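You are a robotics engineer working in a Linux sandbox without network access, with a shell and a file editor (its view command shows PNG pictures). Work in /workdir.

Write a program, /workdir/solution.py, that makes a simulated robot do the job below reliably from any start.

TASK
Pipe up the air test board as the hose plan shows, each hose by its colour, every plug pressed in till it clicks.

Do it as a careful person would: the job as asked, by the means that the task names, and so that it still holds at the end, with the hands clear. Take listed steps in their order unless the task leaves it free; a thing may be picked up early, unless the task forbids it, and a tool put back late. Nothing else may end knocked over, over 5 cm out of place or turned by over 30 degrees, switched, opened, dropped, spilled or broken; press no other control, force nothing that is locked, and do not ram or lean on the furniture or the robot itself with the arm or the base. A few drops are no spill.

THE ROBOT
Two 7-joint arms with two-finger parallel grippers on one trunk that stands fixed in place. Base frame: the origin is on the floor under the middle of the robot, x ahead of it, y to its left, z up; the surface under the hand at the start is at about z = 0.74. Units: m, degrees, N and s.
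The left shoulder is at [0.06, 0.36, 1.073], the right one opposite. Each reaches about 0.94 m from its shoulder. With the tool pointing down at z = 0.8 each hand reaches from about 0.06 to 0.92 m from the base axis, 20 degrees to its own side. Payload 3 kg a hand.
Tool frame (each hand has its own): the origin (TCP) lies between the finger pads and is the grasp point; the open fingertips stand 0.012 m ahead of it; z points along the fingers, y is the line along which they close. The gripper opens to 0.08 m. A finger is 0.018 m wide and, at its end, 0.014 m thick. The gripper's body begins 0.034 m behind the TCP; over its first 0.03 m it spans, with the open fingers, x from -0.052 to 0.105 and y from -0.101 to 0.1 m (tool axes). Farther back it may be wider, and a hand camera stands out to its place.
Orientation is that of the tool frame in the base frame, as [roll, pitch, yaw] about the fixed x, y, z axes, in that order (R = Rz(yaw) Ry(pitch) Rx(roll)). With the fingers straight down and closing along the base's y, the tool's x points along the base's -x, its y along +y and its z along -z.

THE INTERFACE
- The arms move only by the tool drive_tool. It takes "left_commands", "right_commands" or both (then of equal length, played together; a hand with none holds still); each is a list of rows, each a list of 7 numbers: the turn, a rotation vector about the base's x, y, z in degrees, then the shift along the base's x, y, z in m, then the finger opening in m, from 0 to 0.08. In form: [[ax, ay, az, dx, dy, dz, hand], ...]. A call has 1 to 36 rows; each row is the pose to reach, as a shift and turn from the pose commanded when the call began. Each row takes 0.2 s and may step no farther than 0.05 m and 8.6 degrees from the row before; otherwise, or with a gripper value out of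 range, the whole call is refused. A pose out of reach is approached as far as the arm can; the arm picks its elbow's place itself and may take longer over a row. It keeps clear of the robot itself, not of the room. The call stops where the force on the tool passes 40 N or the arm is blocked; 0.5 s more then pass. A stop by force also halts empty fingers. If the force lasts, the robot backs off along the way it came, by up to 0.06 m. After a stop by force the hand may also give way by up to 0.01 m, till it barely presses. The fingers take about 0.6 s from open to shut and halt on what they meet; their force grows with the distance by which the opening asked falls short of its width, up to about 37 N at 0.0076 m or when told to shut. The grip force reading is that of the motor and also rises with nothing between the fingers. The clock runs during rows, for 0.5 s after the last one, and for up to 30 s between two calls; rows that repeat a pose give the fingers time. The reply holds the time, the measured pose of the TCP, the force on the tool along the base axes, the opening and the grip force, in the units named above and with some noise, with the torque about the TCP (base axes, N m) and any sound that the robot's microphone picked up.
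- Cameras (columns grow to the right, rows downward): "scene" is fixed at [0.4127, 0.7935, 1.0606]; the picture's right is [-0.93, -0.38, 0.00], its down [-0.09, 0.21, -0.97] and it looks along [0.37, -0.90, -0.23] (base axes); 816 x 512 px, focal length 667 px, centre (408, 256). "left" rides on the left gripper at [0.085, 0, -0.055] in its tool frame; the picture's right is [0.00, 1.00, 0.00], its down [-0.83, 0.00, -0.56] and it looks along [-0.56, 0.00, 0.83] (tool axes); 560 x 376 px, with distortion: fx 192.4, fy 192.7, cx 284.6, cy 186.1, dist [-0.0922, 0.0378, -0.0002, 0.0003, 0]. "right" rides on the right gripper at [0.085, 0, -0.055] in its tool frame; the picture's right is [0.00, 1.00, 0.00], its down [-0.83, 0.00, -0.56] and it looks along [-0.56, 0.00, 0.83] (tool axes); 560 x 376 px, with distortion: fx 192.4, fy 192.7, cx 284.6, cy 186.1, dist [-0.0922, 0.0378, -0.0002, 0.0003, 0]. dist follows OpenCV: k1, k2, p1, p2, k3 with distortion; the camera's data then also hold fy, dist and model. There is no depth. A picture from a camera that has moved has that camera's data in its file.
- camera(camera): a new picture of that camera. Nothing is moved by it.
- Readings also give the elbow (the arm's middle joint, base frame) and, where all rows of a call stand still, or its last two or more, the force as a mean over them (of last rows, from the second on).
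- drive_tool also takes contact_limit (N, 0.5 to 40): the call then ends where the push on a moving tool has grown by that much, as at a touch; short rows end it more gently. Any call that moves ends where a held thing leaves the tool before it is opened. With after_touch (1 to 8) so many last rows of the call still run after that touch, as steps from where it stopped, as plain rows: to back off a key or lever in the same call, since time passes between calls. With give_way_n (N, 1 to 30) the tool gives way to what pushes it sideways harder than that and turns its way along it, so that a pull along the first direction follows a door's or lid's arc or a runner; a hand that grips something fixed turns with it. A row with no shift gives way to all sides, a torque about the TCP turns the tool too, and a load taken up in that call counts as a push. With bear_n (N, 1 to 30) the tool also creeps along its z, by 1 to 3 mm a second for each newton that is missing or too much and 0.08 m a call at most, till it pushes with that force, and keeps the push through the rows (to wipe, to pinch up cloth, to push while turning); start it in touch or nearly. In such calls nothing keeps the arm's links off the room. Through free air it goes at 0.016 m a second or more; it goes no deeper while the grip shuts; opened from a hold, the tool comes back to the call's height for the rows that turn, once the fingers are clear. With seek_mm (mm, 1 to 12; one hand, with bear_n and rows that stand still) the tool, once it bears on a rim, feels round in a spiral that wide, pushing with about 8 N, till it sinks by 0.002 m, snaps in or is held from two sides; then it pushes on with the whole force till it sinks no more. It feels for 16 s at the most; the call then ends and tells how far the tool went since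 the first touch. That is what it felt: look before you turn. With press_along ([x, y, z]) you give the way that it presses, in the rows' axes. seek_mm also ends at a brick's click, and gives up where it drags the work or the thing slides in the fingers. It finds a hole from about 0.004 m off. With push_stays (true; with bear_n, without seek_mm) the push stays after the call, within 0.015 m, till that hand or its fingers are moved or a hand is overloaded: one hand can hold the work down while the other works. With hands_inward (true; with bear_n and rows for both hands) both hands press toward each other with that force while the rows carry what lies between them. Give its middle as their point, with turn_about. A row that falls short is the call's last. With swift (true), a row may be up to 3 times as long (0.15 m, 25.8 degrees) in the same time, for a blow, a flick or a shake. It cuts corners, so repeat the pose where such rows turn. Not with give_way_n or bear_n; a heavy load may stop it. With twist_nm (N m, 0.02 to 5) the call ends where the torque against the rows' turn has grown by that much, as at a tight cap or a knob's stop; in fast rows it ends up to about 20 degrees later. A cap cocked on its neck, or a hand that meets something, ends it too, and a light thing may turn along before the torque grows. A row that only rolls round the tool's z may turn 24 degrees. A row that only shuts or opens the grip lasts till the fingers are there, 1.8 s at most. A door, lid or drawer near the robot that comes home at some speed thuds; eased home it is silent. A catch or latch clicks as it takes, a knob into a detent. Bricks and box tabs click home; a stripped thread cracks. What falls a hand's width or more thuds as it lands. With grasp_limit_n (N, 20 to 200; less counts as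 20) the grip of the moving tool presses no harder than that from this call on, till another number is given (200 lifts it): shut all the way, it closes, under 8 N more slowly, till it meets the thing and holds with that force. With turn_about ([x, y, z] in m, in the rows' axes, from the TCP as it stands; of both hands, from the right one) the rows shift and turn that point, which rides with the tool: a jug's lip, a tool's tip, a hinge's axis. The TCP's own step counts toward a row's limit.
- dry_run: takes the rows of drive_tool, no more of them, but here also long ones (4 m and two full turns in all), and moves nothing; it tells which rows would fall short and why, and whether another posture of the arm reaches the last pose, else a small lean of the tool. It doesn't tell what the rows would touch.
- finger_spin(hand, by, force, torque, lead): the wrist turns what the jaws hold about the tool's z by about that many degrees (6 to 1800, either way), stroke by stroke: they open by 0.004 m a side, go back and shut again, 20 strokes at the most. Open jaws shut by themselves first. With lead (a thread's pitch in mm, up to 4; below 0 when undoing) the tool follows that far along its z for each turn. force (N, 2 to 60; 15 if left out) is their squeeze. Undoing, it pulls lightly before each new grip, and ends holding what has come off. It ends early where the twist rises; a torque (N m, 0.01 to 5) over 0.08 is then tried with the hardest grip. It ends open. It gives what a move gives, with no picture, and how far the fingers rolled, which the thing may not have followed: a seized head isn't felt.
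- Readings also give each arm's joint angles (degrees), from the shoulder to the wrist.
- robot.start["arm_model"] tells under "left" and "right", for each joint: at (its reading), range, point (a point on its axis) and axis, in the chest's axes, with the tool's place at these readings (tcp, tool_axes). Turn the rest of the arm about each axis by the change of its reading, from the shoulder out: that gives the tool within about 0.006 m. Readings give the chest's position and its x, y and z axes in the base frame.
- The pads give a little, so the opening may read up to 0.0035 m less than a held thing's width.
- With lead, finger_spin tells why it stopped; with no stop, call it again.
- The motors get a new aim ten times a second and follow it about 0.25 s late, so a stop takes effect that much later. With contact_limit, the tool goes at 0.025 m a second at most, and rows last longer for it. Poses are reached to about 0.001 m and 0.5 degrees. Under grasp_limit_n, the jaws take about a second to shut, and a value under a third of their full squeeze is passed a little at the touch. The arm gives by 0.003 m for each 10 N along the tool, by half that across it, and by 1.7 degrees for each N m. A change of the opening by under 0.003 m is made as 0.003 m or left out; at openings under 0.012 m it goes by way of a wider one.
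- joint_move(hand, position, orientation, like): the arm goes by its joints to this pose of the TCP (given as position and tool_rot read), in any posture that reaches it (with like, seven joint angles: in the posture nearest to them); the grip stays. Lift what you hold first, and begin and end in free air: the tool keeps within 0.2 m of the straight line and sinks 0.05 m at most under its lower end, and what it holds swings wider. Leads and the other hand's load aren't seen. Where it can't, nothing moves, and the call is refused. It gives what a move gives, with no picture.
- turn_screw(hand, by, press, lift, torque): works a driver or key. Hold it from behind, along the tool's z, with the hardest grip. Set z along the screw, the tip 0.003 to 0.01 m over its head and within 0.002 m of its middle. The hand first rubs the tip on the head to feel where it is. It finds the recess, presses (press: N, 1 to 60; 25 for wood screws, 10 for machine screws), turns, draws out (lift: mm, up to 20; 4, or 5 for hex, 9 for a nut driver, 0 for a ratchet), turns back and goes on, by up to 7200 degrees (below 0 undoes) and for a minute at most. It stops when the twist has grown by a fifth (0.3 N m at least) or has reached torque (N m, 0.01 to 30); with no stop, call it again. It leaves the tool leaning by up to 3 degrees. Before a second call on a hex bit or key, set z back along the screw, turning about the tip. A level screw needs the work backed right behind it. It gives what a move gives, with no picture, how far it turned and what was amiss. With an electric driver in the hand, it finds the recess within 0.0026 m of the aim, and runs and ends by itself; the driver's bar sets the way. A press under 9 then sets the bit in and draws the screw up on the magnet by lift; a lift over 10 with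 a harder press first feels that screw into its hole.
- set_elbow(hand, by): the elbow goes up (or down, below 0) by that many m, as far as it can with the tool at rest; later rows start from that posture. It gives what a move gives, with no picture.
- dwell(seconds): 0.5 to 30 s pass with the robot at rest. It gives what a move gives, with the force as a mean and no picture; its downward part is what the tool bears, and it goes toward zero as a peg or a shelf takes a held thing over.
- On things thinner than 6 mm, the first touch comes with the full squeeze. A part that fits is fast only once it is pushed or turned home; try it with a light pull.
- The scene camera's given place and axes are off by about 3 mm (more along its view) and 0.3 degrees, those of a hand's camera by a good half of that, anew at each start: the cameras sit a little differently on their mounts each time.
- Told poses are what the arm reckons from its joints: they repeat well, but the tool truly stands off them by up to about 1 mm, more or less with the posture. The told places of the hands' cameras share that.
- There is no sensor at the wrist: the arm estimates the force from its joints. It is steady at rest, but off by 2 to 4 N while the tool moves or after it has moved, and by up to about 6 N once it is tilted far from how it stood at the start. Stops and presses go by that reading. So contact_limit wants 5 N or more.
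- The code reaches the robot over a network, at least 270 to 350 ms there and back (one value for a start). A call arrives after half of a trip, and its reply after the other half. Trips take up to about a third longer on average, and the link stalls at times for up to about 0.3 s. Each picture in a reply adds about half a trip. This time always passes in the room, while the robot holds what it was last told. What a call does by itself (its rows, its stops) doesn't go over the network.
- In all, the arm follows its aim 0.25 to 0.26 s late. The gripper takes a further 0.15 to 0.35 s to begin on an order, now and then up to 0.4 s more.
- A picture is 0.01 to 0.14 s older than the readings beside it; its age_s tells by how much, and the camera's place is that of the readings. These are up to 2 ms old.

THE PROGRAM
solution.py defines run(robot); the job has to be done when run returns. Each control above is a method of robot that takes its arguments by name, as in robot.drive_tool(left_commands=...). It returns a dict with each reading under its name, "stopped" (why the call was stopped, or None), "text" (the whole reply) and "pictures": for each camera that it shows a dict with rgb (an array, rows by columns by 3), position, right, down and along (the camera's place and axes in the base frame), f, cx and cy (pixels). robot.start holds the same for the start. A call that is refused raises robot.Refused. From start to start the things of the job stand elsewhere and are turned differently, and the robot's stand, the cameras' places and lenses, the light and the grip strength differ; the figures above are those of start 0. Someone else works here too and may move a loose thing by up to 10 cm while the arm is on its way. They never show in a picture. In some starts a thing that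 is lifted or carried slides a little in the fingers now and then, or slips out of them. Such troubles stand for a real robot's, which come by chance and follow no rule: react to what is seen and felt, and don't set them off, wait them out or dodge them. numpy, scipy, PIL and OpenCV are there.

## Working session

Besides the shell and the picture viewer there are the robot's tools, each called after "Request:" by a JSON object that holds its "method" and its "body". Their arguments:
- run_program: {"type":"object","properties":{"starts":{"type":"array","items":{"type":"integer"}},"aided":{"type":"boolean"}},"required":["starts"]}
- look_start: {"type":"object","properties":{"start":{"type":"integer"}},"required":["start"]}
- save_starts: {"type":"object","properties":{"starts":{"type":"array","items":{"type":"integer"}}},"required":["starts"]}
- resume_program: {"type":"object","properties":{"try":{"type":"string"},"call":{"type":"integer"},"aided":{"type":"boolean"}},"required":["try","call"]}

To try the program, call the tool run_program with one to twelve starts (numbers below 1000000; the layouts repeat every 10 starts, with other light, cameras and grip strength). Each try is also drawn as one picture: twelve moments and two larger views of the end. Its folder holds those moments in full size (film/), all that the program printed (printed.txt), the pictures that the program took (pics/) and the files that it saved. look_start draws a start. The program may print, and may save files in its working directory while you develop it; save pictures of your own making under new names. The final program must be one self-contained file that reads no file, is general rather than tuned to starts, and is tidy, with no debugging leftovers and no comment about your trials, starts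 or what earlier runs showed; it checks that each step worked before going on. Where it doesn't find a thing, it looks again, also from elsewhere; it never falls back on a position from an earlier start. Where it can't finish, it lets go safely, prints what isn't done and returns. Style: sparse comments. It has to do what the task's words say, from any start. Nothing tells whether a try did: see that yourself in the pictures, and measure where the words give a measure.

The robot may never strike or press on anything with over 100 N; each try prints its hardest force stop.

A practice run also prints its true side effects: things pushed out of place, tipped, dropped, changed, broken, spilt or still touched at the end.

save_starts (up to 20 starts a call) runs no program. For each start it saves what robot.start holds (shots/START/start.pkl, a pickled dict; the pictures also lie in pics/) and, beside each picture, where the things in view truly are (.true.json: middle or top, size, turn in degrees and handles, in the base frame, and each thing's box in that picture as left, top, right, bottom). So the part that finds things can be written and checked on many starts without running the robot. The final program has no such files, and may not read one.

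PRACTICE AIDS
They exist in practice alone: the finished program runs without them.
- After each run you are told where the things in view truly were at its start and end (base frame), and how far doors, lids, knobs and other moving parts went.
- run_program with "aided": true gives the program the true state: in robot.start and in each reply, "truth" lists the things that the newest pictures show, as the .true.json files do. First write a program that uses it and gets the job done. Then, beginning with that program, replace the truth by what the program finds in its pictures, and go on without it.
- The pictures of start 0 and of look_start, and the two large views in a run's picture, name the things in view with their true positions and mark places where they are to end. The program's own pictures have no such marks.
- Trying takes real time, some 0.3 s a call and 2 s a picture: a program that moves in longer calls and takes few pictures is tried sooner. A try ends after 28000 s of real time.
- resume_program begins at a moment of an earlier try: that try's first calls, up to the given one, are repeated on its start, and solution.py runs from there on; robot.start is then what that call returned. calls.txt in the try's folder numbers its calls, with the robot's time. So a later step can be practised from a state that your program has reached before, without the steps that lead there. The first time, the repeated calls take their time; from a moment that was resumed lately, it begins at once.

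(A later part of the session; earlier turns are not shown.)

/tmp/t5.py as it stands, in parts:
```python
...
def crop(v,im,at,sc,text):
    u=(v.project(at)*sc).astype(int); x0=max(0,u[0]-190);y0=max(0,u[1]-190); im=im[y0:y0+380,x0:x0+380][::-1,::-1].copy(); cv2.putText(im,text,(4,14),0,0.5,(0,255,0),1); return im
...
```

Request:
{"method": "run_program", "body": {"starts": [219,239,190,191,192,193,194,195,196,197,198,249]}}

```text
start 219: the program ran to its end; ended at 1098 s after 380 calls; force stops 0; side effects: none; picture: runs/054_start219/film.png
truly, at the start (base frame, m): blue air hose middle [0.678, 0.269, 0.743]; blue hose plug middle [0.672, 0.168, 0.747], turned 8.0 degrees; blue hose plug middle [0.71, 0.174, 0.747], turned -173.0 degrees; blue air hose middle [0.669, -0.443, 0.743]; blue hose plug middle [0.675, -0.342, 0.747], turned -14.0 degrees; blue hose plug middle [0.712, -0.351, 0.747], turned 165.0 degrees; blue air hose middle [0.834, -0.409, 0.743]; blue hose plug middle [0.776, -0.326, 0.747], turned 25.0 degrees; blue hose plug middle [0.811, -0.31, 0.747], turned -157.0 degrees; yellow air hose middle [0.599, -0.387, 0.743]; yellow hose plug middle [0.56, -0.294, 0.747], turned -173.0 degrees; yellow hose plug middle [0.597, -0.286, 0.747], turned -171.0 degrees; yellow air hose middle [0.763, 0.325, 0.744]; yellow hose plug middle [0.757, 0.225, 0.747], turned -176.0 degrees; yellow hose plug middle [0.776, 0.226, 0.747], turned 180.0 degrees; yellow air hose middle [0.801, 0.333, 0.744]
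truly, at the end (base frame, m): blue air hose middle [0.779, -0.113, 0.819]; blue hose plug middle [0.812, -0.034, 0.808], turned -71.0 degrees; blue hose plug middle [0.706, -0.166, 0.808], turned 174.0 degrees; blue air hose middle [0.798, -0.016, 0.843]; blue hose plug middle [0.706, -0.054, 0.808], turned -13.0 degrees; blue hose plug middle [0.812, 0.086, 0.808], turned -75.0 degrees; blue air hose middle [0.792, -0.088, 0.842]; blue hose plug middle [0.812, -0.154, 0.808], turned 37.0 degrees; blue hose plug middle [0.706, -0.11, 0.808], turned -69.0 degrees; yellow air hose middle [0.756, -0.144, 0.855]; yellow hose plug middle [0.664, -0.166, 0.808], turned -95.0 degrees; yellow hose plug middle [0.812, -0.076, 0.808], turned 43.0 degrees; yellow air hose middle [0.76, -0.023, 0.881]; yellow hose plug middle [0.664, -0.054, 0.808], turned -19.0 degrees; yellow hose plug middle [0.812, 0.044, 0.808], turned 39.0 degrees; yellow air hose middle [0.768, -0.117, 0.857]
Trying again: a plug slipped in the fingers
Trying again: the left hand missed its plug

start 239: the program ran to its end; ended at 1045 s after 352 calls; force stops 0; side effects: none; picture: runs/054_start239/film.png
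truly, at the start (base frame, m): blue air hose middle [0.678, 0.269, 0.743]; blue hose plug middle [0.672, 0.168, 0.747], turned 8.0 degrees; blue hose plug middle [0.71, 0.174, 0.747], turned -173.0 degrees; blue air hose middle [0.669, -0.443, 0.743]; blue hose plug middle [0.675, -0.342, 0.747], turned -14.0 degrees; blue hose plug middle [0.712, -0.351, 0.747], turned 165.0 degrees; blue air hose middle [0.834, -0.409, 0.743]; blue hose plug middle [0.776, -0.326, 0.747], turned 25.0 degrees; blue hose plug middle [0.811, -0.31, 0.747], turned -157.0 degrees; yellow air hose middle [0.599, -0.387, 0.743]; yellow hose plug middle [0.56, -0.294, 0.747], turned -173.0 degrees; yellow hose plug middle [0.597, -0.286, 0.747], turned -171.0 degrees; yellow air hose middle [0.763, 0.325, 0.744]; yellow hose plug middle [0.757, 0.225, 0.747], turned -176.0 degrees; yellow hose plug middle [0.776, 0.226, 0.747], turned 180.0 degrees; yellow air hose middle [0.801, 0.333, 0.744]
truly, at the end (base frame, m): blue air hose middle [0.788, -0.124, 0.824]; blue hose plug middle [0.812, -0.034, 0.808], turned -70.0 degrees; blue hose plug middle [0.706, -0.166, 0.808], turned 166.0 degrees; blue air hose middle [0.74, 0.036, 0.831]; blue hose plug middle [0.812, 0.086, 0.808], turned -116.0 degrees; blue hose plug middle [0.706, -0.054, 0.808], turned -13.0 degrees; blue air hose middle [0.792, -0.088, 0.841]; blue hose plug middle [0.812, -0.154, 0.808], turned 25.0 degrees; blue hose plug middle [0.706, -0.11, 0.808], turned -70.0 degrees; yellow air hose middle [0.757, -0.142, 0.853]; yellow hose plug middle [0.664, -0.166, 0.808], turned -91.0 degrees; yellow hose plug middle [0.812, -0.076, 0.808], turned 30.0 degrees; yellow air hose middle [0.762, -0.028, 0.871]; yellow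 hose plug middle [0.664, -0.054, 0.808], turned -23.0 degrees; yellow hose plug middle [0.812, 0.044, 0.808], turned 10.0 degrees; yellow air hose middle [0.768, -0.117, 0.858]

start 190: the program ran to its end; ended at 1047 s after 338 calls; force stops 0; side effects: none; picture: runs/054_start190/film.png
truly, at the start (base frame, m): blue air hose middle [0.643, 0.302, 0.743]; blue hose plug middle [0.678, 0.207, 0.747], turned 31.0 degrees; blue hose plug middle [0.71, 0.226, 0.747], turned -150.0 degrees; blue air hose middle [0.732, -0.446, 0.743]; blue hose plug middle [0.703, -0.349, 0.747], turned 6.0 degrees; blue hose plug middle [0.741, -0.345, 0.747], turned -175.0 degrees; blue air hose middle [0.807, -0.415, 0.743]; blue hose plug middle [0.783, -0.317, 0.747], turned 3.0 degrees; blue hose plug middle [0.821, -0.315, 0.747], turned -178.0 degrees; yellow air hose middle [0.643, -0.453, 0.743]; yellow hose plug middle [0.613, -0.356, 0.747], turned -179.0 degrees; yellow hose plug middle [0.651, -0.352, 0.747], turned -176.0 degrees; yellow air hose middle [0.769, 0.268, 0.743]; yellow hose plug middle [0.765, 0.167, 0.747], turned 10.0 degrees; yellow hose plug middle [0.803, 0.172, 0.747], turned -173.0 degrees; yellow air hose middle [0.877, 0.311, 0.743]
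truly, at the end (base frame, m): blue air hose middle [0.758, 0.032, 0.847]; blue hose plug middle [0.706, -0.054, 0.808], turned -105.0 degrees; blue hose plug middle [0.812, 0.086, 0.808], turned 158.0 degrees; blue air hose middle [0.783, -0.118, 0.842]; blue hose plug middle [0.812, -0.034, 0.808], turned 23.0 degrees; blue hose plug middle [0.706, -0.166, 0.808], turned -69.0 degrees; blue air hose middle [0.792, -0.089, 0.841]; blue hose plug middle [0.812, -0.154, 0.808], turned 26.0 degrees; blue hose plug middle [0.706, -0.11, 0.808], turned -68.0 degrees; yellow air hose middle [0.755, -0.14, 0.86]; yellow hose plug middle [0.664, -0.166, 0.808], turned -91.0 degrees; yellow hose plug middle [0.812, -0.076, 0.808], turned 31.0 degrees; yellow air hose middle [0.768, -0.123, 0.868]; yellow hose plug middle [0.665, -0.11, 0.808], turned 173.0 degrees; yellow hose plug middle [0.812, -0.196, 0.808], turned -131.0 degrees; yellow air hose middle [0.774, -0.034, 0.845]

start 191: the program ran to its end; ended at 1204 s after 423 calls; force stops 0; side effects: none; picture: runs/054_start191/film.png
truly, at the start (base frame, m): blue air hose middle [0.663, 0.309, 0.743]; blue hose plug middle [0.666, 0.208, 0.747], turned 13.0 degrees; blue hose plug middle [0.703, 0.216, 0.747], turned -168.0 degrees; blue air hose middle [0.681, -0.43, 0.744]; blue hose plug middle [0.709, -0.334, 0.747], turned 154.0 degrees; blue hose plug middle [0.737, -0.345, 0.747], turned 154.0 degrees; blue air hose middle [0.849, -0.392, 0.743]; blue hose plug middle [0.848, -0.291, 0.747], turned -10.0 degrees; blue hose plug middle [0.885, -0.298, 0.747], turned 169.0 degrees; yellow air hose middle [0.641, -0.405, 0.744]; yellow hose plug middle [0.618, -0.304, 0.747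], turned 5.0 degrees; yellow hose plug middle [0.65, -0.309, 0.747], turned 6.0 degrees; yellow air hose middle [0.796, 0.31, 0.743]; yellow hose plug middle [0.761, 0.215, 0.747], turned -7.0 degrees; yellow hose plug middle [0.798, 0.209, 0.747], turned 169.0 degrees; yellow air hose middle [0.862, 0.265, 0.743]
truly, at the end (base frame, m): blue air hose middle [0.792, -0.121, 0.822]; blue hose plug middle [0.812, -0.034, 0.808], turned -73.0 degrees; blue hose plug middle [0.706, -0.166, 0.808], turned 174.0 degrees; blue air hose middle [0.756, -0.167, 0.842]; blue hose plug middle [0.706, -0.11, 0.808], turned -109.0 degrees; blue hose plug middle [0.812, -0.154, 0.808], turned 20.0 degrees; blue air hose middle [0.798, -0.015, 0.84]; blue hose plug middle [0.706, -0.054, 0.808], turned -11.0 degrees; blue hose plug middle [0.812, 0.086, 0.808], turned -82.0 degrees; yellow air hose middle [0.726, 0.024, 0.839]; yellow hose plug middle [0.812, 0.044, 0.808], turned -62.0 degrees; yellow hose plug middle [0.664, -0.054, 0.808], turned 11.0 degrees; yellow air hose middle [0.723, -0.082, 0.847]; yellow hose plug middle [0.664, -0.166, 0.808], turned 178.0 degrees; yellow hose plug middle [0.812, -0.076, 0.808], turned -92.0 degrees; yellow air hose middle [0.767, -0.115, 0.856]
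Trying again: the plug is not home in SLIDE BACK

start 192: the program ran to its end; ended at 1104 s after 367 calls; force stops 0; side effects: none; picture: runs/054_start192/film.png
truly, at the start (base frame, m): blue air hose middle [0.685, 0.319, 0.743]; blue hose plug middle [0.666, 0.219, 0.747], turned 0.0 degrees; blue hose plug middle [0.704, 0.219, 0.747], turned 179.0 degrees; blue air hose middle [0.723, -0.425, 0.743]; blue hose plug middle [0.702, -0.325, 0.747], turned 1.0 degrees; blue hose plug middle [0.74, -0.325, 0.747], turned -180.0 degrees; blue air hose middle [0.859, -0.424, 0.743]; blue hose plug middle [0.853, -0.322, 0.747], turned -7.0 degrees; blue hose plug middle [0.89, -0.327, 0.747], turned 172.0 degrees; yellow air hose middle [0.636, -0.396, 0.743]; yellow hose plug middle [0.616, -0.296, 0.747], turned 175.0 degrees; yellow hose plug middle [0.654, -0.296, 0.747], turned 178.0 degrees; yellow air hose middle [0.777, 0.27, 0.743]; yellow hose plug middle [0.746, 0.174, 0.747], turned -6.0 degrees; yellow hose plug middle [0.783, 0.168, 0.747], turned 171.0 degrees; yellow air hose middle [0.854, 0.281, 0.743]
truly, at the end (base frame, m): blue air hose middle [0.744, 0.045, 0.829]; blue hose plug middle [0.706, -0.054, 0.808], turned -108.0 degrees; blue hose plug middle [0.812, 0.086, 0.808], turned 158.0 degrees; blue air hose middle [0.75, -0.07, 0.837]; blue hose plug middle [0.812, -0.034, 0.808], turned 31.0 degrees; blue hose plug middle [0.706, -0.166, 0.808], turned -58.0 degrees; blue air hose middle [0.796, -0.094, 0.852]; blue hose plug middle [0.812, -0.154, 0.808], turned 22.0 degrees; blue hose plug middle [0.706, -0.11, 0.808], turned -67.0 degrees; yellow air hose middle [0.731, -0.168, 0.88]; yellow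 hose plug middle [0.664, -0.11, 0.808], turned -92.0 degrees; yellow hose plug middle [0.812, -0.196, 0.808], turned 39.0 degrees; yellow air hose middle [0.72, -0.082, 0.841]; yellow hose plug middle [0.664, -0.166, 0.808], turned 178.0 degrees; yellow hose plug middle [0.812, -0.076, 0.808], turned -103.0 degrees; yellow air hose middle [0.774, -0.034, 0.855]

start 193: the program ran to its end; ended at 1011 s after 339 calls; force stops 0; side effects: none; picture: runs/054_start193/film.png
truly, at the start (base frame, m): blue air hose middle [0.69, 0.296, 0.743]; blue hose plug middle [0.664, 0.198, 0.747], turned -4.0 degrees; blue hose plug middle [0.702, 0.196, 0.747], turned 175.0 degrees; blue air hose middle [0.719, -0.393, 0.743]; blue hose plug middle [0.701, -0.287, 0.747], turned 3.0 degrees; blue hose plug middle [0.739, -0.3, 0.747], turned -176.0 degrees; blue air hose middle [0.823, -0.433, 0.746]; blue hose plug middle [0.809, -0.336, 0.747], turned -168.0 degrees; blue hose plug middle [0.846, -0.336, 0.748], turned -177.0 degrees; yellow air hose middle [0.632, -0.423, 0.743]; yellow hose plug middle [0.616, -0.323, 0.747], turned 173.0 degrees; yellow hose plug middle [0.654, -0.324, 0.747], turned 176.0 degrees; yellow air hose middle [0.768, 0.303, 0.743]; yellow hose plug middle [0.757, 0.202, 0.747], turned 7.0 degrees; yellow hose plug middle [0.795, 0.205, 0.747], turned -176.0 degrees; yellow air hose middle [0.852, 0.295, 0.743]
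truly, at the end (base frame, m): blue air hose middle [0.757, 0.026, 0.854]; blue hose plug middle [0.706, -0.054, 0.808], turned -103.0 degrees; blue hose plug middle [0.812, 0.086, 0.808], turned 151.0 degrees; blue air hose middle [0.749, -0.071, 0.838]; blue hose plug middle [0.812, -0.034, 0.808], turned 31.0 degrees; blue hose plug middle [0.706, -0.166, 0.808], turned -67.0 degrees; blue air hose middle [0.792, -0.104, 0.828]; blue hose plug middle [0.706, -0.11, 0.808], turned -6.0 degrees; blue hose plug middle [0.812, -0.154, 0.808], turned -143.0 degrees; yellow air hose middle [0.756, -0.142, 0.858]; yellow hose plug middle [0.664, -0.166, 0.808], turned -94.0 degrees; yellow hose plug middle [0.812, -0.076, 0.808], turned 39.0 degrees; yellow air hose middle [0.768, -0.121, 0.866]; yellow hose plug middle [0.664, -0.11, 0.807], turned 167.0 degrees; yellow hose plug middle [0.812, -0.196, 0.808], turned -123.0 degrees; yellow air hose middle [0.772, -0.033, 0.833]

start 194: the program ran to its end; ended at 1054 s after 350 calls; force stops 0; side effects: none; picture: runs/054_start194/film.png
truly, at the start (base frame, m): blue air hose middle [0.702, 0.344, 0.743]; blue hose plug middle [0.656, 0.254, 0.747], turned -16.0 degrees; blue hose plug middle [0.692, 0.243, 0.747], turned 163.0 degrees; blue air hose middle [0.735, -0.393, 0.743]; blue hose plug middle [0.7, -0.297, 0.747], turned 10.0 degrees; blue hose plug middle [0.738, -0.291, 0.747], turned -172.0 degrees; blue air hose middle [0.836, -0.328, 0.743]; blue hose plug middle [0.872, -0.233, 0.747], turned -31.0 degrees; blue hose plug middle [0.905, -0.253, 0.747], turned 148.0 degrees; yellow air hose middle [0.663, -0.385, 0.743]; yellow hose plug middle [0.622, -0.293, 0.747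], turned -172.0 degrees; yellow hose plug middle [0.659, -0.284, 0.747], turned -170.0 degrees; yellow air hose middle [0.787, 0.352, 0.743]; yellow hose plug middle [0.752, 0.257, 0.747], turned -7.0 degrees; yellow hose plug middle [0.79, 0.25, 0.747], turned 169.0 degrees; yellow air hose middle [0.88, 0.319, 0.743]
truly, at the end (base frame, m): blue air hose middle [0.749, 0.084, 0.834]; blue hose plug middle [0.706, -0.004, 0.808], turned -108.0 degrees; blue hose plug middle [0.812, 0.136, 0.808], turned 158.0 degrees; blue air hose middle [0.8, -0.081, 0.836]; blue hose plug middle [0.706, -0.116, 0.808], turned 3.0 degrees; blue hose plug middle [0.812, 0.016, 0.808], turned -71.0 degrees; blue air hose middle [0.792, -0.039, 0.843]; blue hose plug middle [0.812, -0.104, 0.808], turned 26.0 degrees; blue hose plug middle [0.706, -0.06, 0.808], turned -66.0 degrees; yellow air hose middle [0.756, -0.091, 0.855]; yellow hose plug middle [0.664, -0.116, 0.808], turned -90.0 degrees; yellow hose plug middle [0.812, -0.026, 0.808], turned 29.0 degrees; yellow air hose middle [0.768, -0.071, 0.867]; yellow hose plug middle [0.664, -0.06, 0.808], turned 176.0 degrees; yellow hose plug middle [0.812, -0.146, 0.808], turned -120.0 degrees; yellow air hose middle [0.773, 0.018, 0.851]

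start 195: the program ran to its end; ended at 1070 s after 353 calls; force stops 0; side effects: none; picture: runs/054_start195/film.png
truly, at the start (base frame, m): blue air hose middle [0.646, 0.312, 0.743]; blue hose plug middle [0.646, 0.211, 0.747], turned 11.0 degrees; blue hose plug middle [0.683, 0.219, 0.747], turned -170.0 degrees; blue air hose middle [0.691, -0.407, 0.743]; blue hose plug middle [0.687, -0.305, 0.747], turned -8.0 degrees; blue hose plug middle [0.725, -0.311, 0.747], turned 171.0 degrees; blue air hose middle [0.824, -0.388, 0.743]; blue hose plug middle [0.79, -0.293, 0.747], turned 9.0 degrees; blue hose plug middle [0.828, -0.287, 0.747], turned -172.0 degrees; yellow air hose middle [0.576, -0.41, 0.743]; yellow hose plug middle [0.562, -0.31, 0.747], turned 172.0 degrees; yellow hose plug middle [0.6, -0.312, 0.747], turned 175.0 degrees; yellow air hose middle [0.746, 0.315, 0.743]; yellow hose plug middle [0.758, 0.214, 0.747], turned 19.0 degrees; yellow hose plug middle [0.794, 0.225, 0.747], turned -164.0 degrees; yellow air hose middle [0.848, 0.275, 0.743]
truly, at the end (base frame, m): blue air hose middle [0.751, 0.034, 0.842]; blue hose plug middle [0.706, -0.054, 0.808], turned -106.0 degrees; blue hose plug middle [0.812, 0.086, 0.808], turned 158.0 degrees; blue air hose middle [0.749, -0.07, 0.838]; blue hose plug middle [0.812, -0.034, 0.808], turned 32.0 degrees; blue hose plug middle [0.706, -0.166, 0.808], turned -58.0 degrees; blue air hose middle [0.792, -0.096, 0.824]; blue hose plug middle [0.812, -0.154, 0.808], turned 30.0 degrees; blue hose plug middle [0.706, -0.11, 0.808], turned -66.0 degrees; yellow air hose middle [0.737, -0.167, 0.879]; yellow hose plug middle [0.664, -0.11, 0.808], turned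 -96.0 degrees; yellow hose plug middle [0.812, -0.196, 0.808], turned 15.0 degrees; yellow air hose middle [0.758, -0.115, 0.874]; yellow hose plug middle [0.664, -0.166, 0.808], turned 177.0 degrees; yellow hose plug middle [0.812, -0.076, 0.808], turned -111.0 degrees; yellow air hose middle [0.771, -0.032, 0.835]

start 196: the program ran to its end; ended at 1057 s after 349 calls; force stops 0; side effects: none; picture: runs/054_start196/film.png
truly, at the start (base frame, m): blue air hose middle [0.703, 0.381, 0.743]; blue hose plug middle [0.677, 0.283, 0.747], turned -4.0 degrees; blue hose plug middle [0.714, 0.28, 0.747], turned 175.0 degrees; blue air hose middle [0.688, -0.356, 0.743]; blue hose plug middle [0.662, -0.257, 0.747], turned 4.0 degrees; blue hose plug middle [0.7, -0.255, 0.747], turned -177.0 degrees; blue air hose middle [0.832, -0.399, 0.743]; blue hose plug middle [0.779, -0.312, 0.747], turned 21.0 degrees; blue hose plug middle [0.815, -0.299, 0.747], turned -160.0 degrees; yellow air hose middle [0.545, -0.331, 0.743]; yellow hose plug middle [0.574, -0.234, 0.747], turned -28.0 degrees; yellow hose plug middle [0.608, -0.251, 0.747], turned -27.0 degrees; yellow air hose middle [0.774, 0.334, 0.743]; yellow hose plug middle [0.751, 0.235, 0.747], turned -1.0 degrees; yellow hose plug middle [0.789, 0.233, 0.747], turned 176.0 degrees; yellow air hose middle [0.833, 0.359, 0.743]
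truly, at the end (base frame, m): blue air hose middle [0.754, 0.08, 0.851]; blue hose plug middle [0.706, -0.004, 0.808], turned -106.0 degrees; blue hose plug middle [0.812, 0.136, 0.808], turned 154.0 degrees; blue air hose middle [0.795, -0.065, 0.868]; blue hose plug middle [0.812, 0.016, 0.808], turned -109.0 degrees; blue hose plug middle [0.706, -0.116, 0.808], turned 6.0 degrees; blue air hose middle [0.793, -0.04, 0.854]; blue hose plug middle [0.812, -0.104, 0.808], turned 27.0 degrees; blue hose plug middle [0.706, -0.06, 0.808], turned -66.0 degrees; yellow air hose middle [0.737, -0.116, 0.88]; yellow hose plug middle [0.664, -0.06, 0.808], turned -98.0 degrees; yellow hose plug middle [0.812, -0.146, 0.808], turned 15.0 degrees; yellow air hose middle [0.719, -0.034, 0.846]; yellow hose plug middle [0.664, -0.116, 0.808], turned 174.0 degrees; yellow hose plug middle [0.812, -0.026, 0.808], turned -99.0 degrees; yellow air hose middle [0.774, 0.017, 0.858]

start 197: the program ran to its end; ended at 1048 s after 338 calls; force stops 0; side effects: none; picture: runs/054_start197/film.png
truly, at the start (base frame, m): blue air hose middle [0.67, 0.375, 0.743]; blue hose plug middle [0.667, 0.274, 0.747], turned 10.0 degrees; blue hose plug middle [0.705, 0.281, 0.747], turned -171.0 degrees; blue air hose middle [0.673, -0.294, 0.745]; blue hose plug middle [0.699, -0.197, 0.747], turned 153.0 degrees; blue hose plug middle [0.735, -0.211, 0.747], turned 155.0 degrees; blue air hose middle [0.811, -0.295, 0.743]; blue hose plug middle [0.828, -0.195, 0.747], turned -20.0 degrees; blue hose plug middle [0.864, -0.208, 0.747], turned 159.0 degrees; yellow air hose middle [0.665, -0.315, 0.745]; yellow hose plug middle [0.595, -0.245, 0.747],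 turned 32.0 degrees; yellow hose plug middle [0.621, -0.223, 0.747], turned 18.0 degrees; yellow air hose middle [0.775, 0.417, 0.743]; yellow hose plug middle [0.759, 0.317, 0.747], turned 4.0 degrees; yellow hose plug middle [0.797, 0.318, 0.747], turned -179.0 degrees; yellow air hose middle [0.869, 0.391, 0.743]
truly, at the end (base frame, m): blue air hose middle [0.733, 0.023, 0.822]; blue hose plug middle [0.706, -0.066, 0.808], turned -82.0 degrees; blue hose plug middle [0.812, 0.066, 0.808], turned 147.0 degrees; blue air hose middle [0.752, -0.061, 0.868]; blue hose plug middle [0.706, -0.01, 0.808], turned -102.0 degrees; blue hose plug middle [0.812, -0.054, 0.808], turned 26.0 degrees; blue air hose middle [0.797, 0.084, 0.833]; blue hose plug middle [0.706, 0.046, 0.808], turned -13.0 degrees; blue hose plug middle [0.812, 0.186, 0.808], turned -69.0 degrees; yellow air hose middle [0.737, -0.066, 0.878]; yellow hose plug middle [0.664, -0.01, 0.808], turned -93.0 degrees; yellow hose plug middle [0.812, -0.096, 0.808], turned 11.0 degrees; yellow air hose middle [0.772, -0.045, 0.83]; yellow hose plug middle [0.812, 0.024, 0.808], turned -152.0 degrees; yellow hose plug middle [0.664, -0.066, 0.808], turned -110.0 degrees; yellow air hose middle [0.773, 0.066, 0.838]

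start 198: the program crashed; ended at 1244 s after 428 calls; force stops 1, the hardest at 40 N; side effects: none; picture: runs/054_start198/film.png
truly, at the start (base frame, m): blue air hose middle [0.723, 0.229, 0.743]; blue hose plug middle [0.677, 0.14, 0.747], turned 161.0 degrees; blue hose plug middle [0.712, 0.128, 0.747], turned 162.0 degrees; blue air hose middle [0.706, -0.492, 0.743]; blue hose plug middle [0.705, -0.391, 0.747], turned -10.0 degrees; blue hose plug middle [0.743, -0.398, 0.747], turned 169.0 degrees; blue air hose middle [0.787, -0.463, 0.743]; blue hose plug middle [0.812, -0.365, 0.747], turned -25.0 degrees; blue hose plug middle [0.847, -0.381, 0.747], turned 154.0 degrees; yellow air hose middle [0.6, -0.447, 0.743]; yellow hose plug middle [0.617, -0.348, 0.747], turned 154.0 degrees; yellow hose plug middle [0.653, -0.361, 0.747], turned 157.0 degrees; yellow air hose middle [0.791, 0.223, 0.743]; yellow hose plug middle [0.76, 0.126, 0.747], turned -5.0 degrees; yellow hose plug middle [0.798, 0.123, 0.747], turned 173.0 degrees; yellow air hose middle [0.852, 0.238, 0.743]
truly, at the end (base frame, m): blue air hose middle [0.758, -0.012, 0.83]; blue hose plug middle [0.706, -0.104, 0.808], turned -105.0 degrees; blue hose plug middle [0.812, 0.036, 0.808], turned 155.0 degrees; blue air hose middle [0.749, -0.123, 0.845]; blue hose plug middle [0.812, -0.084, 0.808], turned 25.0 degrees; blue hose plug middle [0.706, -0.216, 0.808], turned -68.0 degrees; blue air hose middle [0.792, -0.148, 0.824]; blue hose plug middle [0.812, -0.204, 0.808], turned 26.0 degrees; blue hose plug middle [0.706, -0.16, 0.808], turned -69.0 degrees; yellow air hose middle [0.757, -0.192, 0.855]; yellow hose plug middle [0.664, -0.216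, 0.808], turned -94.0 degrees; yellow hose plug middle [0.812, -0.126, 0.808], turned 30.0 degrees; yellow air hose middle [0.768, -0.17, 0.865]; yellow hose plug middle [0.664, -0.16, 0.808], turned 173.0 degrees; yellow hose plug middle [0.812, -0.246, 0.808], turned -115.0 degrees; yellow air hose middle [0.726, -0.025, 0.85]
Trying again: the plug is not home in P
Trying again: the plug is not home in P
Trying again: stopped in row 6 
Traceback (most recent call last):
  File "solution.py", line 1262, in unplug
    self.close(hand, Plug(GRIP + 0.002 * grip_axis(angle), grip_axis(angle), 1))
    ~~~~~~~~~~^^^^^^^^^^^^^^^^^^^^^^^^^^^^^^^^^^^^^^^^^^^^^^^^^^^^^^^^^^^^^^^^^^
  File "solution.py", line 896, in close
    raise Trouble(f"the {hand} hand missed its plug")
<run_path>.Trouble: the right hand missed its plug

During handling of the above exception, another exception occurred:

Traceback (most recent call last):
  File "solution.py", line 1381, in run
    Job(robot).work()
    ~~~~~~~~~~~~~~~^^
  File "solution.py", line 1366, in work
    self.step()
    ~~~~~~~~~^^
  File "solution.py", line 1338, in step
    self.unplug(self.unlatched or placed[0])
    ~~~~~~~~~~~^^^^^^^^^^^^^^^^^^^^^^^^^^^^^
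  File "solution.py", line 1264, in unplug
    self.seated.remove(name)
    ~~~~~~~~~~~~~~~~~~^^^^^^
KeyError: 'P'

start 249: the program ran to its end; ended at 1059 s after 363 calls; force stops 0; side effects: none; picture: runs/054_start249/film.png
truly, at the start (base frame, m): blue air hose middle [0.678, 0.269, 0.743]; blue hose plug middle [0.672, 0.168, 0.747], turned 8.0 degrees; blue hose plug middle [0.71, 0.174, 0.747], turned -173.0 degrees; blue air hose middle [0.669, -0.443, 0.743]; blue hose plug middle [0.675, -0.342, 0.747], turned -14.0 degrees; blue hose plug middle [0.712, -0.351, 0.747], turned 165.0 degrees; blue air hose middle [0.834, -0.409, 0.743]; blue hose plug middle [0.776, -0.326, 0.747], turned 25.0 degrees; blue hose plug middle [0.811, -0.31, 0.747], turned -157.0 degrees; yellow air hose middle [0.599, -0.387, 0.743]; yellow hose plug middle [0.56, -0.294, 0.747], turned -173.0 degrees; yellow hose plug middle [0.597, -0.286, 0.747], turned -171.0 degrees; yellow air hose middle [0.763, 0.325, 0.744]; yellow hose plug middle [0.757, 0.225, 0.747], turned -176.0 degrees; yellow hose plug middle [0.776, 0.226, 0.747], turned 180.0 degrees; yellow air hose middle [0.801, 0.333, 0.744]
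truly, at the end (base frame, m): blue air hose middle [0.776, -0.11, 0.814]; blue hose plug middle [0.812, -0.034, 0.808], turned -72.0 degrees; blue hose plug middle [0.706, -0.166, 0.808], turned 176.0 degrees; blue air hose middle [0.796, -0.1, 0.866]; blue hose plug middle [0.812, -0.154, 0.808], turned 7.0 degrees; blue hose plug middle [0.706, -0.11, 0.808], turned 8.0 degrees; blue air hose middle [0.798, -0.015, 0.844]; blue hose plug middle [0.706, -0.054, 0.808], turned -13.0 degrees; blue hose plug middle [0.812, 0.086, 0.808], turned -75.0 degrees; yellow air hose middle [0.756, -0.142, 0.858]; yellow hose plug middle [0.664, -0.166, 0.808], turned -94.0 degrees; yellow hose plug middle [0.812, -0.076, 0.808], turned 30.0 degrees; yellow air hose middle [0.759, -0.027, 0.876]; yellow hose plug middle [0.664, -0.054, 0.808], turned -22.0 degrees; yellow hose plug middle [0.812, 0.044, 0.808], turned 13.0 degrees; yellow air hose middle [0.768, -0.119, 0.862]
```

```bash
cd /workdir; cat runs/054_start198/printed.txt | head -5; sed -n 1,3p runs/054_start198/calls.txt | cut -c1-250; awk 'NR>=318' runs/054_start198/calls.txt | cut -c1-170; ls runs/054_start198/pics | tail -50 | tr '\n' ' '
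```

```text
Trying again: the plug is not home in P
Trying again: the plug is not home in P
Trying again: stopped in row 6 
Traceback (most recent call last):
  File "solution.py", line 1262, in unplug
1 2.8 s drive_tool
2 3.1 s camera
3 3.6 s camera
318 952.0 s drive_tool
319 954.2 s drive_tool
320 956.9 s drive_tool
321 957.2 s camera
322 957.6 s camera
323 967.8 s drive_tool
324 971.1 s drive_tool
325 973.3 s joint_move
326 980.7 s drive_tool
327 985.4 s drive_tool
328 985.7 s camera
329 986.2 s camera
330 992.7 s drive_tool
331 994.9 s drive_tool
332 997.1 s drive_tool
333 998.5 s drive_tool
334 1002.4 s drive_tool
335 1003.8 s drive_tool
336 1005.2 s drive_tool
337 1006.2 s drive_tool
338 1008.6 s drive_tool
339 1012.0 s drive_tool
340 1014.2 s drive_tool
341 1017.0 s drive_tool
342 1017.4 s camera
343 1017.8 s camera
344 1028.0 s drive_tool
345 1029.6 s drive_tool
346 1032.0 s drive_tool
347 1037.1 s drive_tool
348 1039.6 s joint_move
349 1040.9 s drive_tool
350 1045.5 s drive_tool
351 1051.9 s drive_tool
352 1053.9 s drive_tool
353 1055.7 s drive_tool
354 1058.5 s drive_tool
355 1060.1 s drive_tool
356 1064.9 s drive_tool
357 1065.2 s camera
358 1065.7 s camera
359 1074.4 s drive_tool
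360 1076.2 s drive_tool
361 1078.4 s drive_tool
362 1080.6 s drive_tool
363 1082.0 s drive_tool
364 1085.8 s drive_tool
365 1087.2 s drive_tool
366 1088.7 s drive_tool
367 1089.7 s drive_tool
368 1092.1 s drive_tool
369 1095.4 s drive_tool
370 1097.7 s drive_tool
371 1099.1 s drive_tool
372 1100.5 s drive_tool
373 1104.3 s drive_tool
374 1107.2 s drive_tool
375 1107.4 s camera
376 1107.9 s camera
377 1118.0 s drive_tool
378 1119.7 s drive_tool
379 1122.1 s drive_tool
380 1126.3 s drive_tool
381 1128.8 s joint_move
382 1132.4 s drive_tool
383 1132.7 s camera
384 1133.2 s camera
385 1136.6 s drive_tool
386 1136.9 s camera
387 1137.4 s camera
388 1142.2 s drive_tool
389 1144.2 s drive_tool
390 1148.0 s drive_tool
391 1153.7 s drive_tool
392 1155.7 s drive_tool
393 1157.9 s drive_tool
394 1160.5 s drive_tool
395 1162.1 s drive_tool
396 1166.8 s drive_tool
397 1167.1 s camera
398 1167.5 s camera
399 1176.2 s drive_tool
400 1177.7 s drive_tool
401 1179.9 s drive_tool
402 1182.1 s drive_tool
403 1183.5 s drive_tool
404 1187.4 s drive_tool
405 1188.8 s drive_tool
406 1190.2 s drive_tool
407 1191.2 s drive_tool
408 1193.5 s drive_tool
409 1197.1 s drive_tool
410 1199.0 s drive_tool
411 1200.6 s drive_tool
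412 1206.0 s drive_tool
413 1210.2 s drive_tool
414 1211.6 s joint_move
415 1213.1 s joint_move
416 1216.7 s drive_tool
417 1217.0 s camera
418 1217.5 s camera
419 1220.9 s drive_tool
420 1221.2 s camera
421 1221.6 s camera
422 1226.2 s drive_tool
423 1228.4 s drive_tool
424 1232.2 s drive_tool
425 1237.8 s drive_tool
426 1239.8 s drive_tool
427 1241.8 s drive_tool
428 1243.7 s drive_tool
353_right.json 353_right.png 355_right.json 355_right.png 357_right.json 357_right.png 363_left.json 363_left.png 364_right.json 364_right.png 369_left.json 369_left.png 370_right.json 370_right.png 377_left.json 377_left.png 378_right.json 378_right.png 391_left.json 391_left.png 392_right.json 392_right.png 407_left.json 407_left.png 408_right.json 408_right.png 426_left.json 426_left.png 427_right.json 427_right.png 434_left.json 434_left.png 435_right.json 435_right.png 437_left.json 437_left.png 438_right.json 438_right.png 449_left.json 449_left.png 450_right.json 450_right.png 470_left.json 470_left.png 471_right.json 471_right.png 473_left.json 473_left.png 474_right.json 474_right.png 
```

View /workdir/runs/054_start198/film.png

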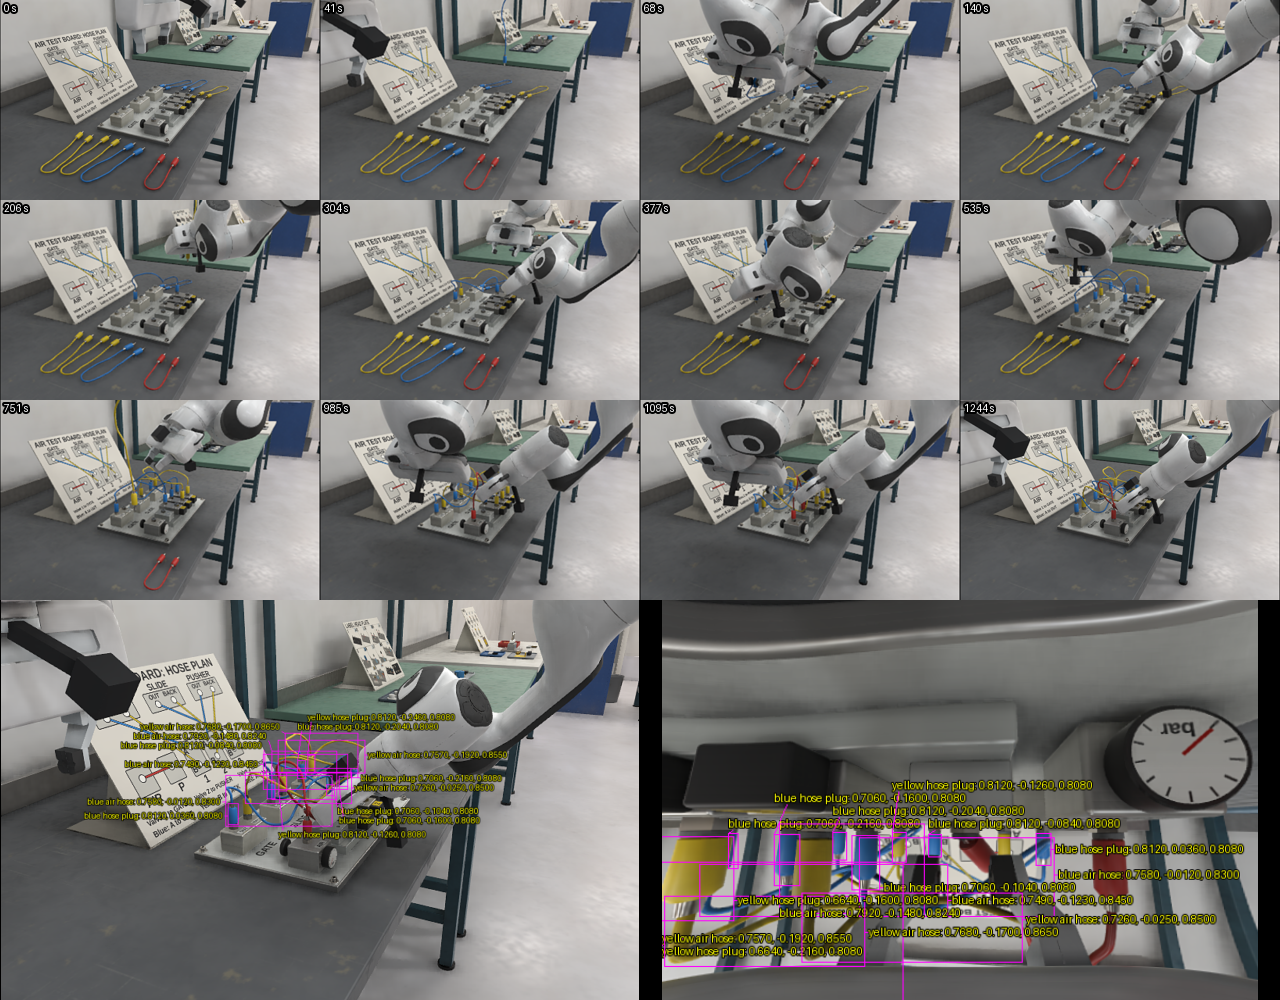

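```bash
cd /workdir && rm -f v/a.png && ls runs/054_start198 && ls runs/054_start198/pics/*.png | tail -30 | xargs -n1 basename | tr '\n' ' ' && python3 - <<'E'
from PIL import Image, ImageDraw
import glob
names=['363_left','364_right','377_left','378_right','391_left','392_right','407_left','408_right','426_left','427_right','449_left','450_right','470_left','471_right','473_left','474_right']
W=Image.new('RGB',(4*420,4*282))
for i,n in enumerate(names):
    im=Image.open(f'runs/054_start198/pics/{n}.png').convert('RGB')
    im=im.crop((140,110,420,298)).resize((420,282),Image.LANCZOS) if i<12 else im.resize((420,282))
    ImageDraw.Draw(im).text((4,4),n,fill=(255,0,255)); W.paste(im,(i%4*420,i//4*282))
W.save('v/a.png')
E
```

```text
calls.txt
film
film.png
pics
printed.txt
solution.py
336_left.png 337_right.png 343_left.png 344_right.png 347_left.png 353_right.png 355_right.png 357_right.png 363_left.png 364_right.png 369_left.png 370_right.png 377_left.png 378_right.png 391_left.png 392_right.png 407_left.png 408_right.png 426_left.png 427_right.png 434_left.png 435_right.png 437_left.png 438_right.png 449_left.png 450_right.png 470_left.png 471_right.png 473_left.png 474_right.png 
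```

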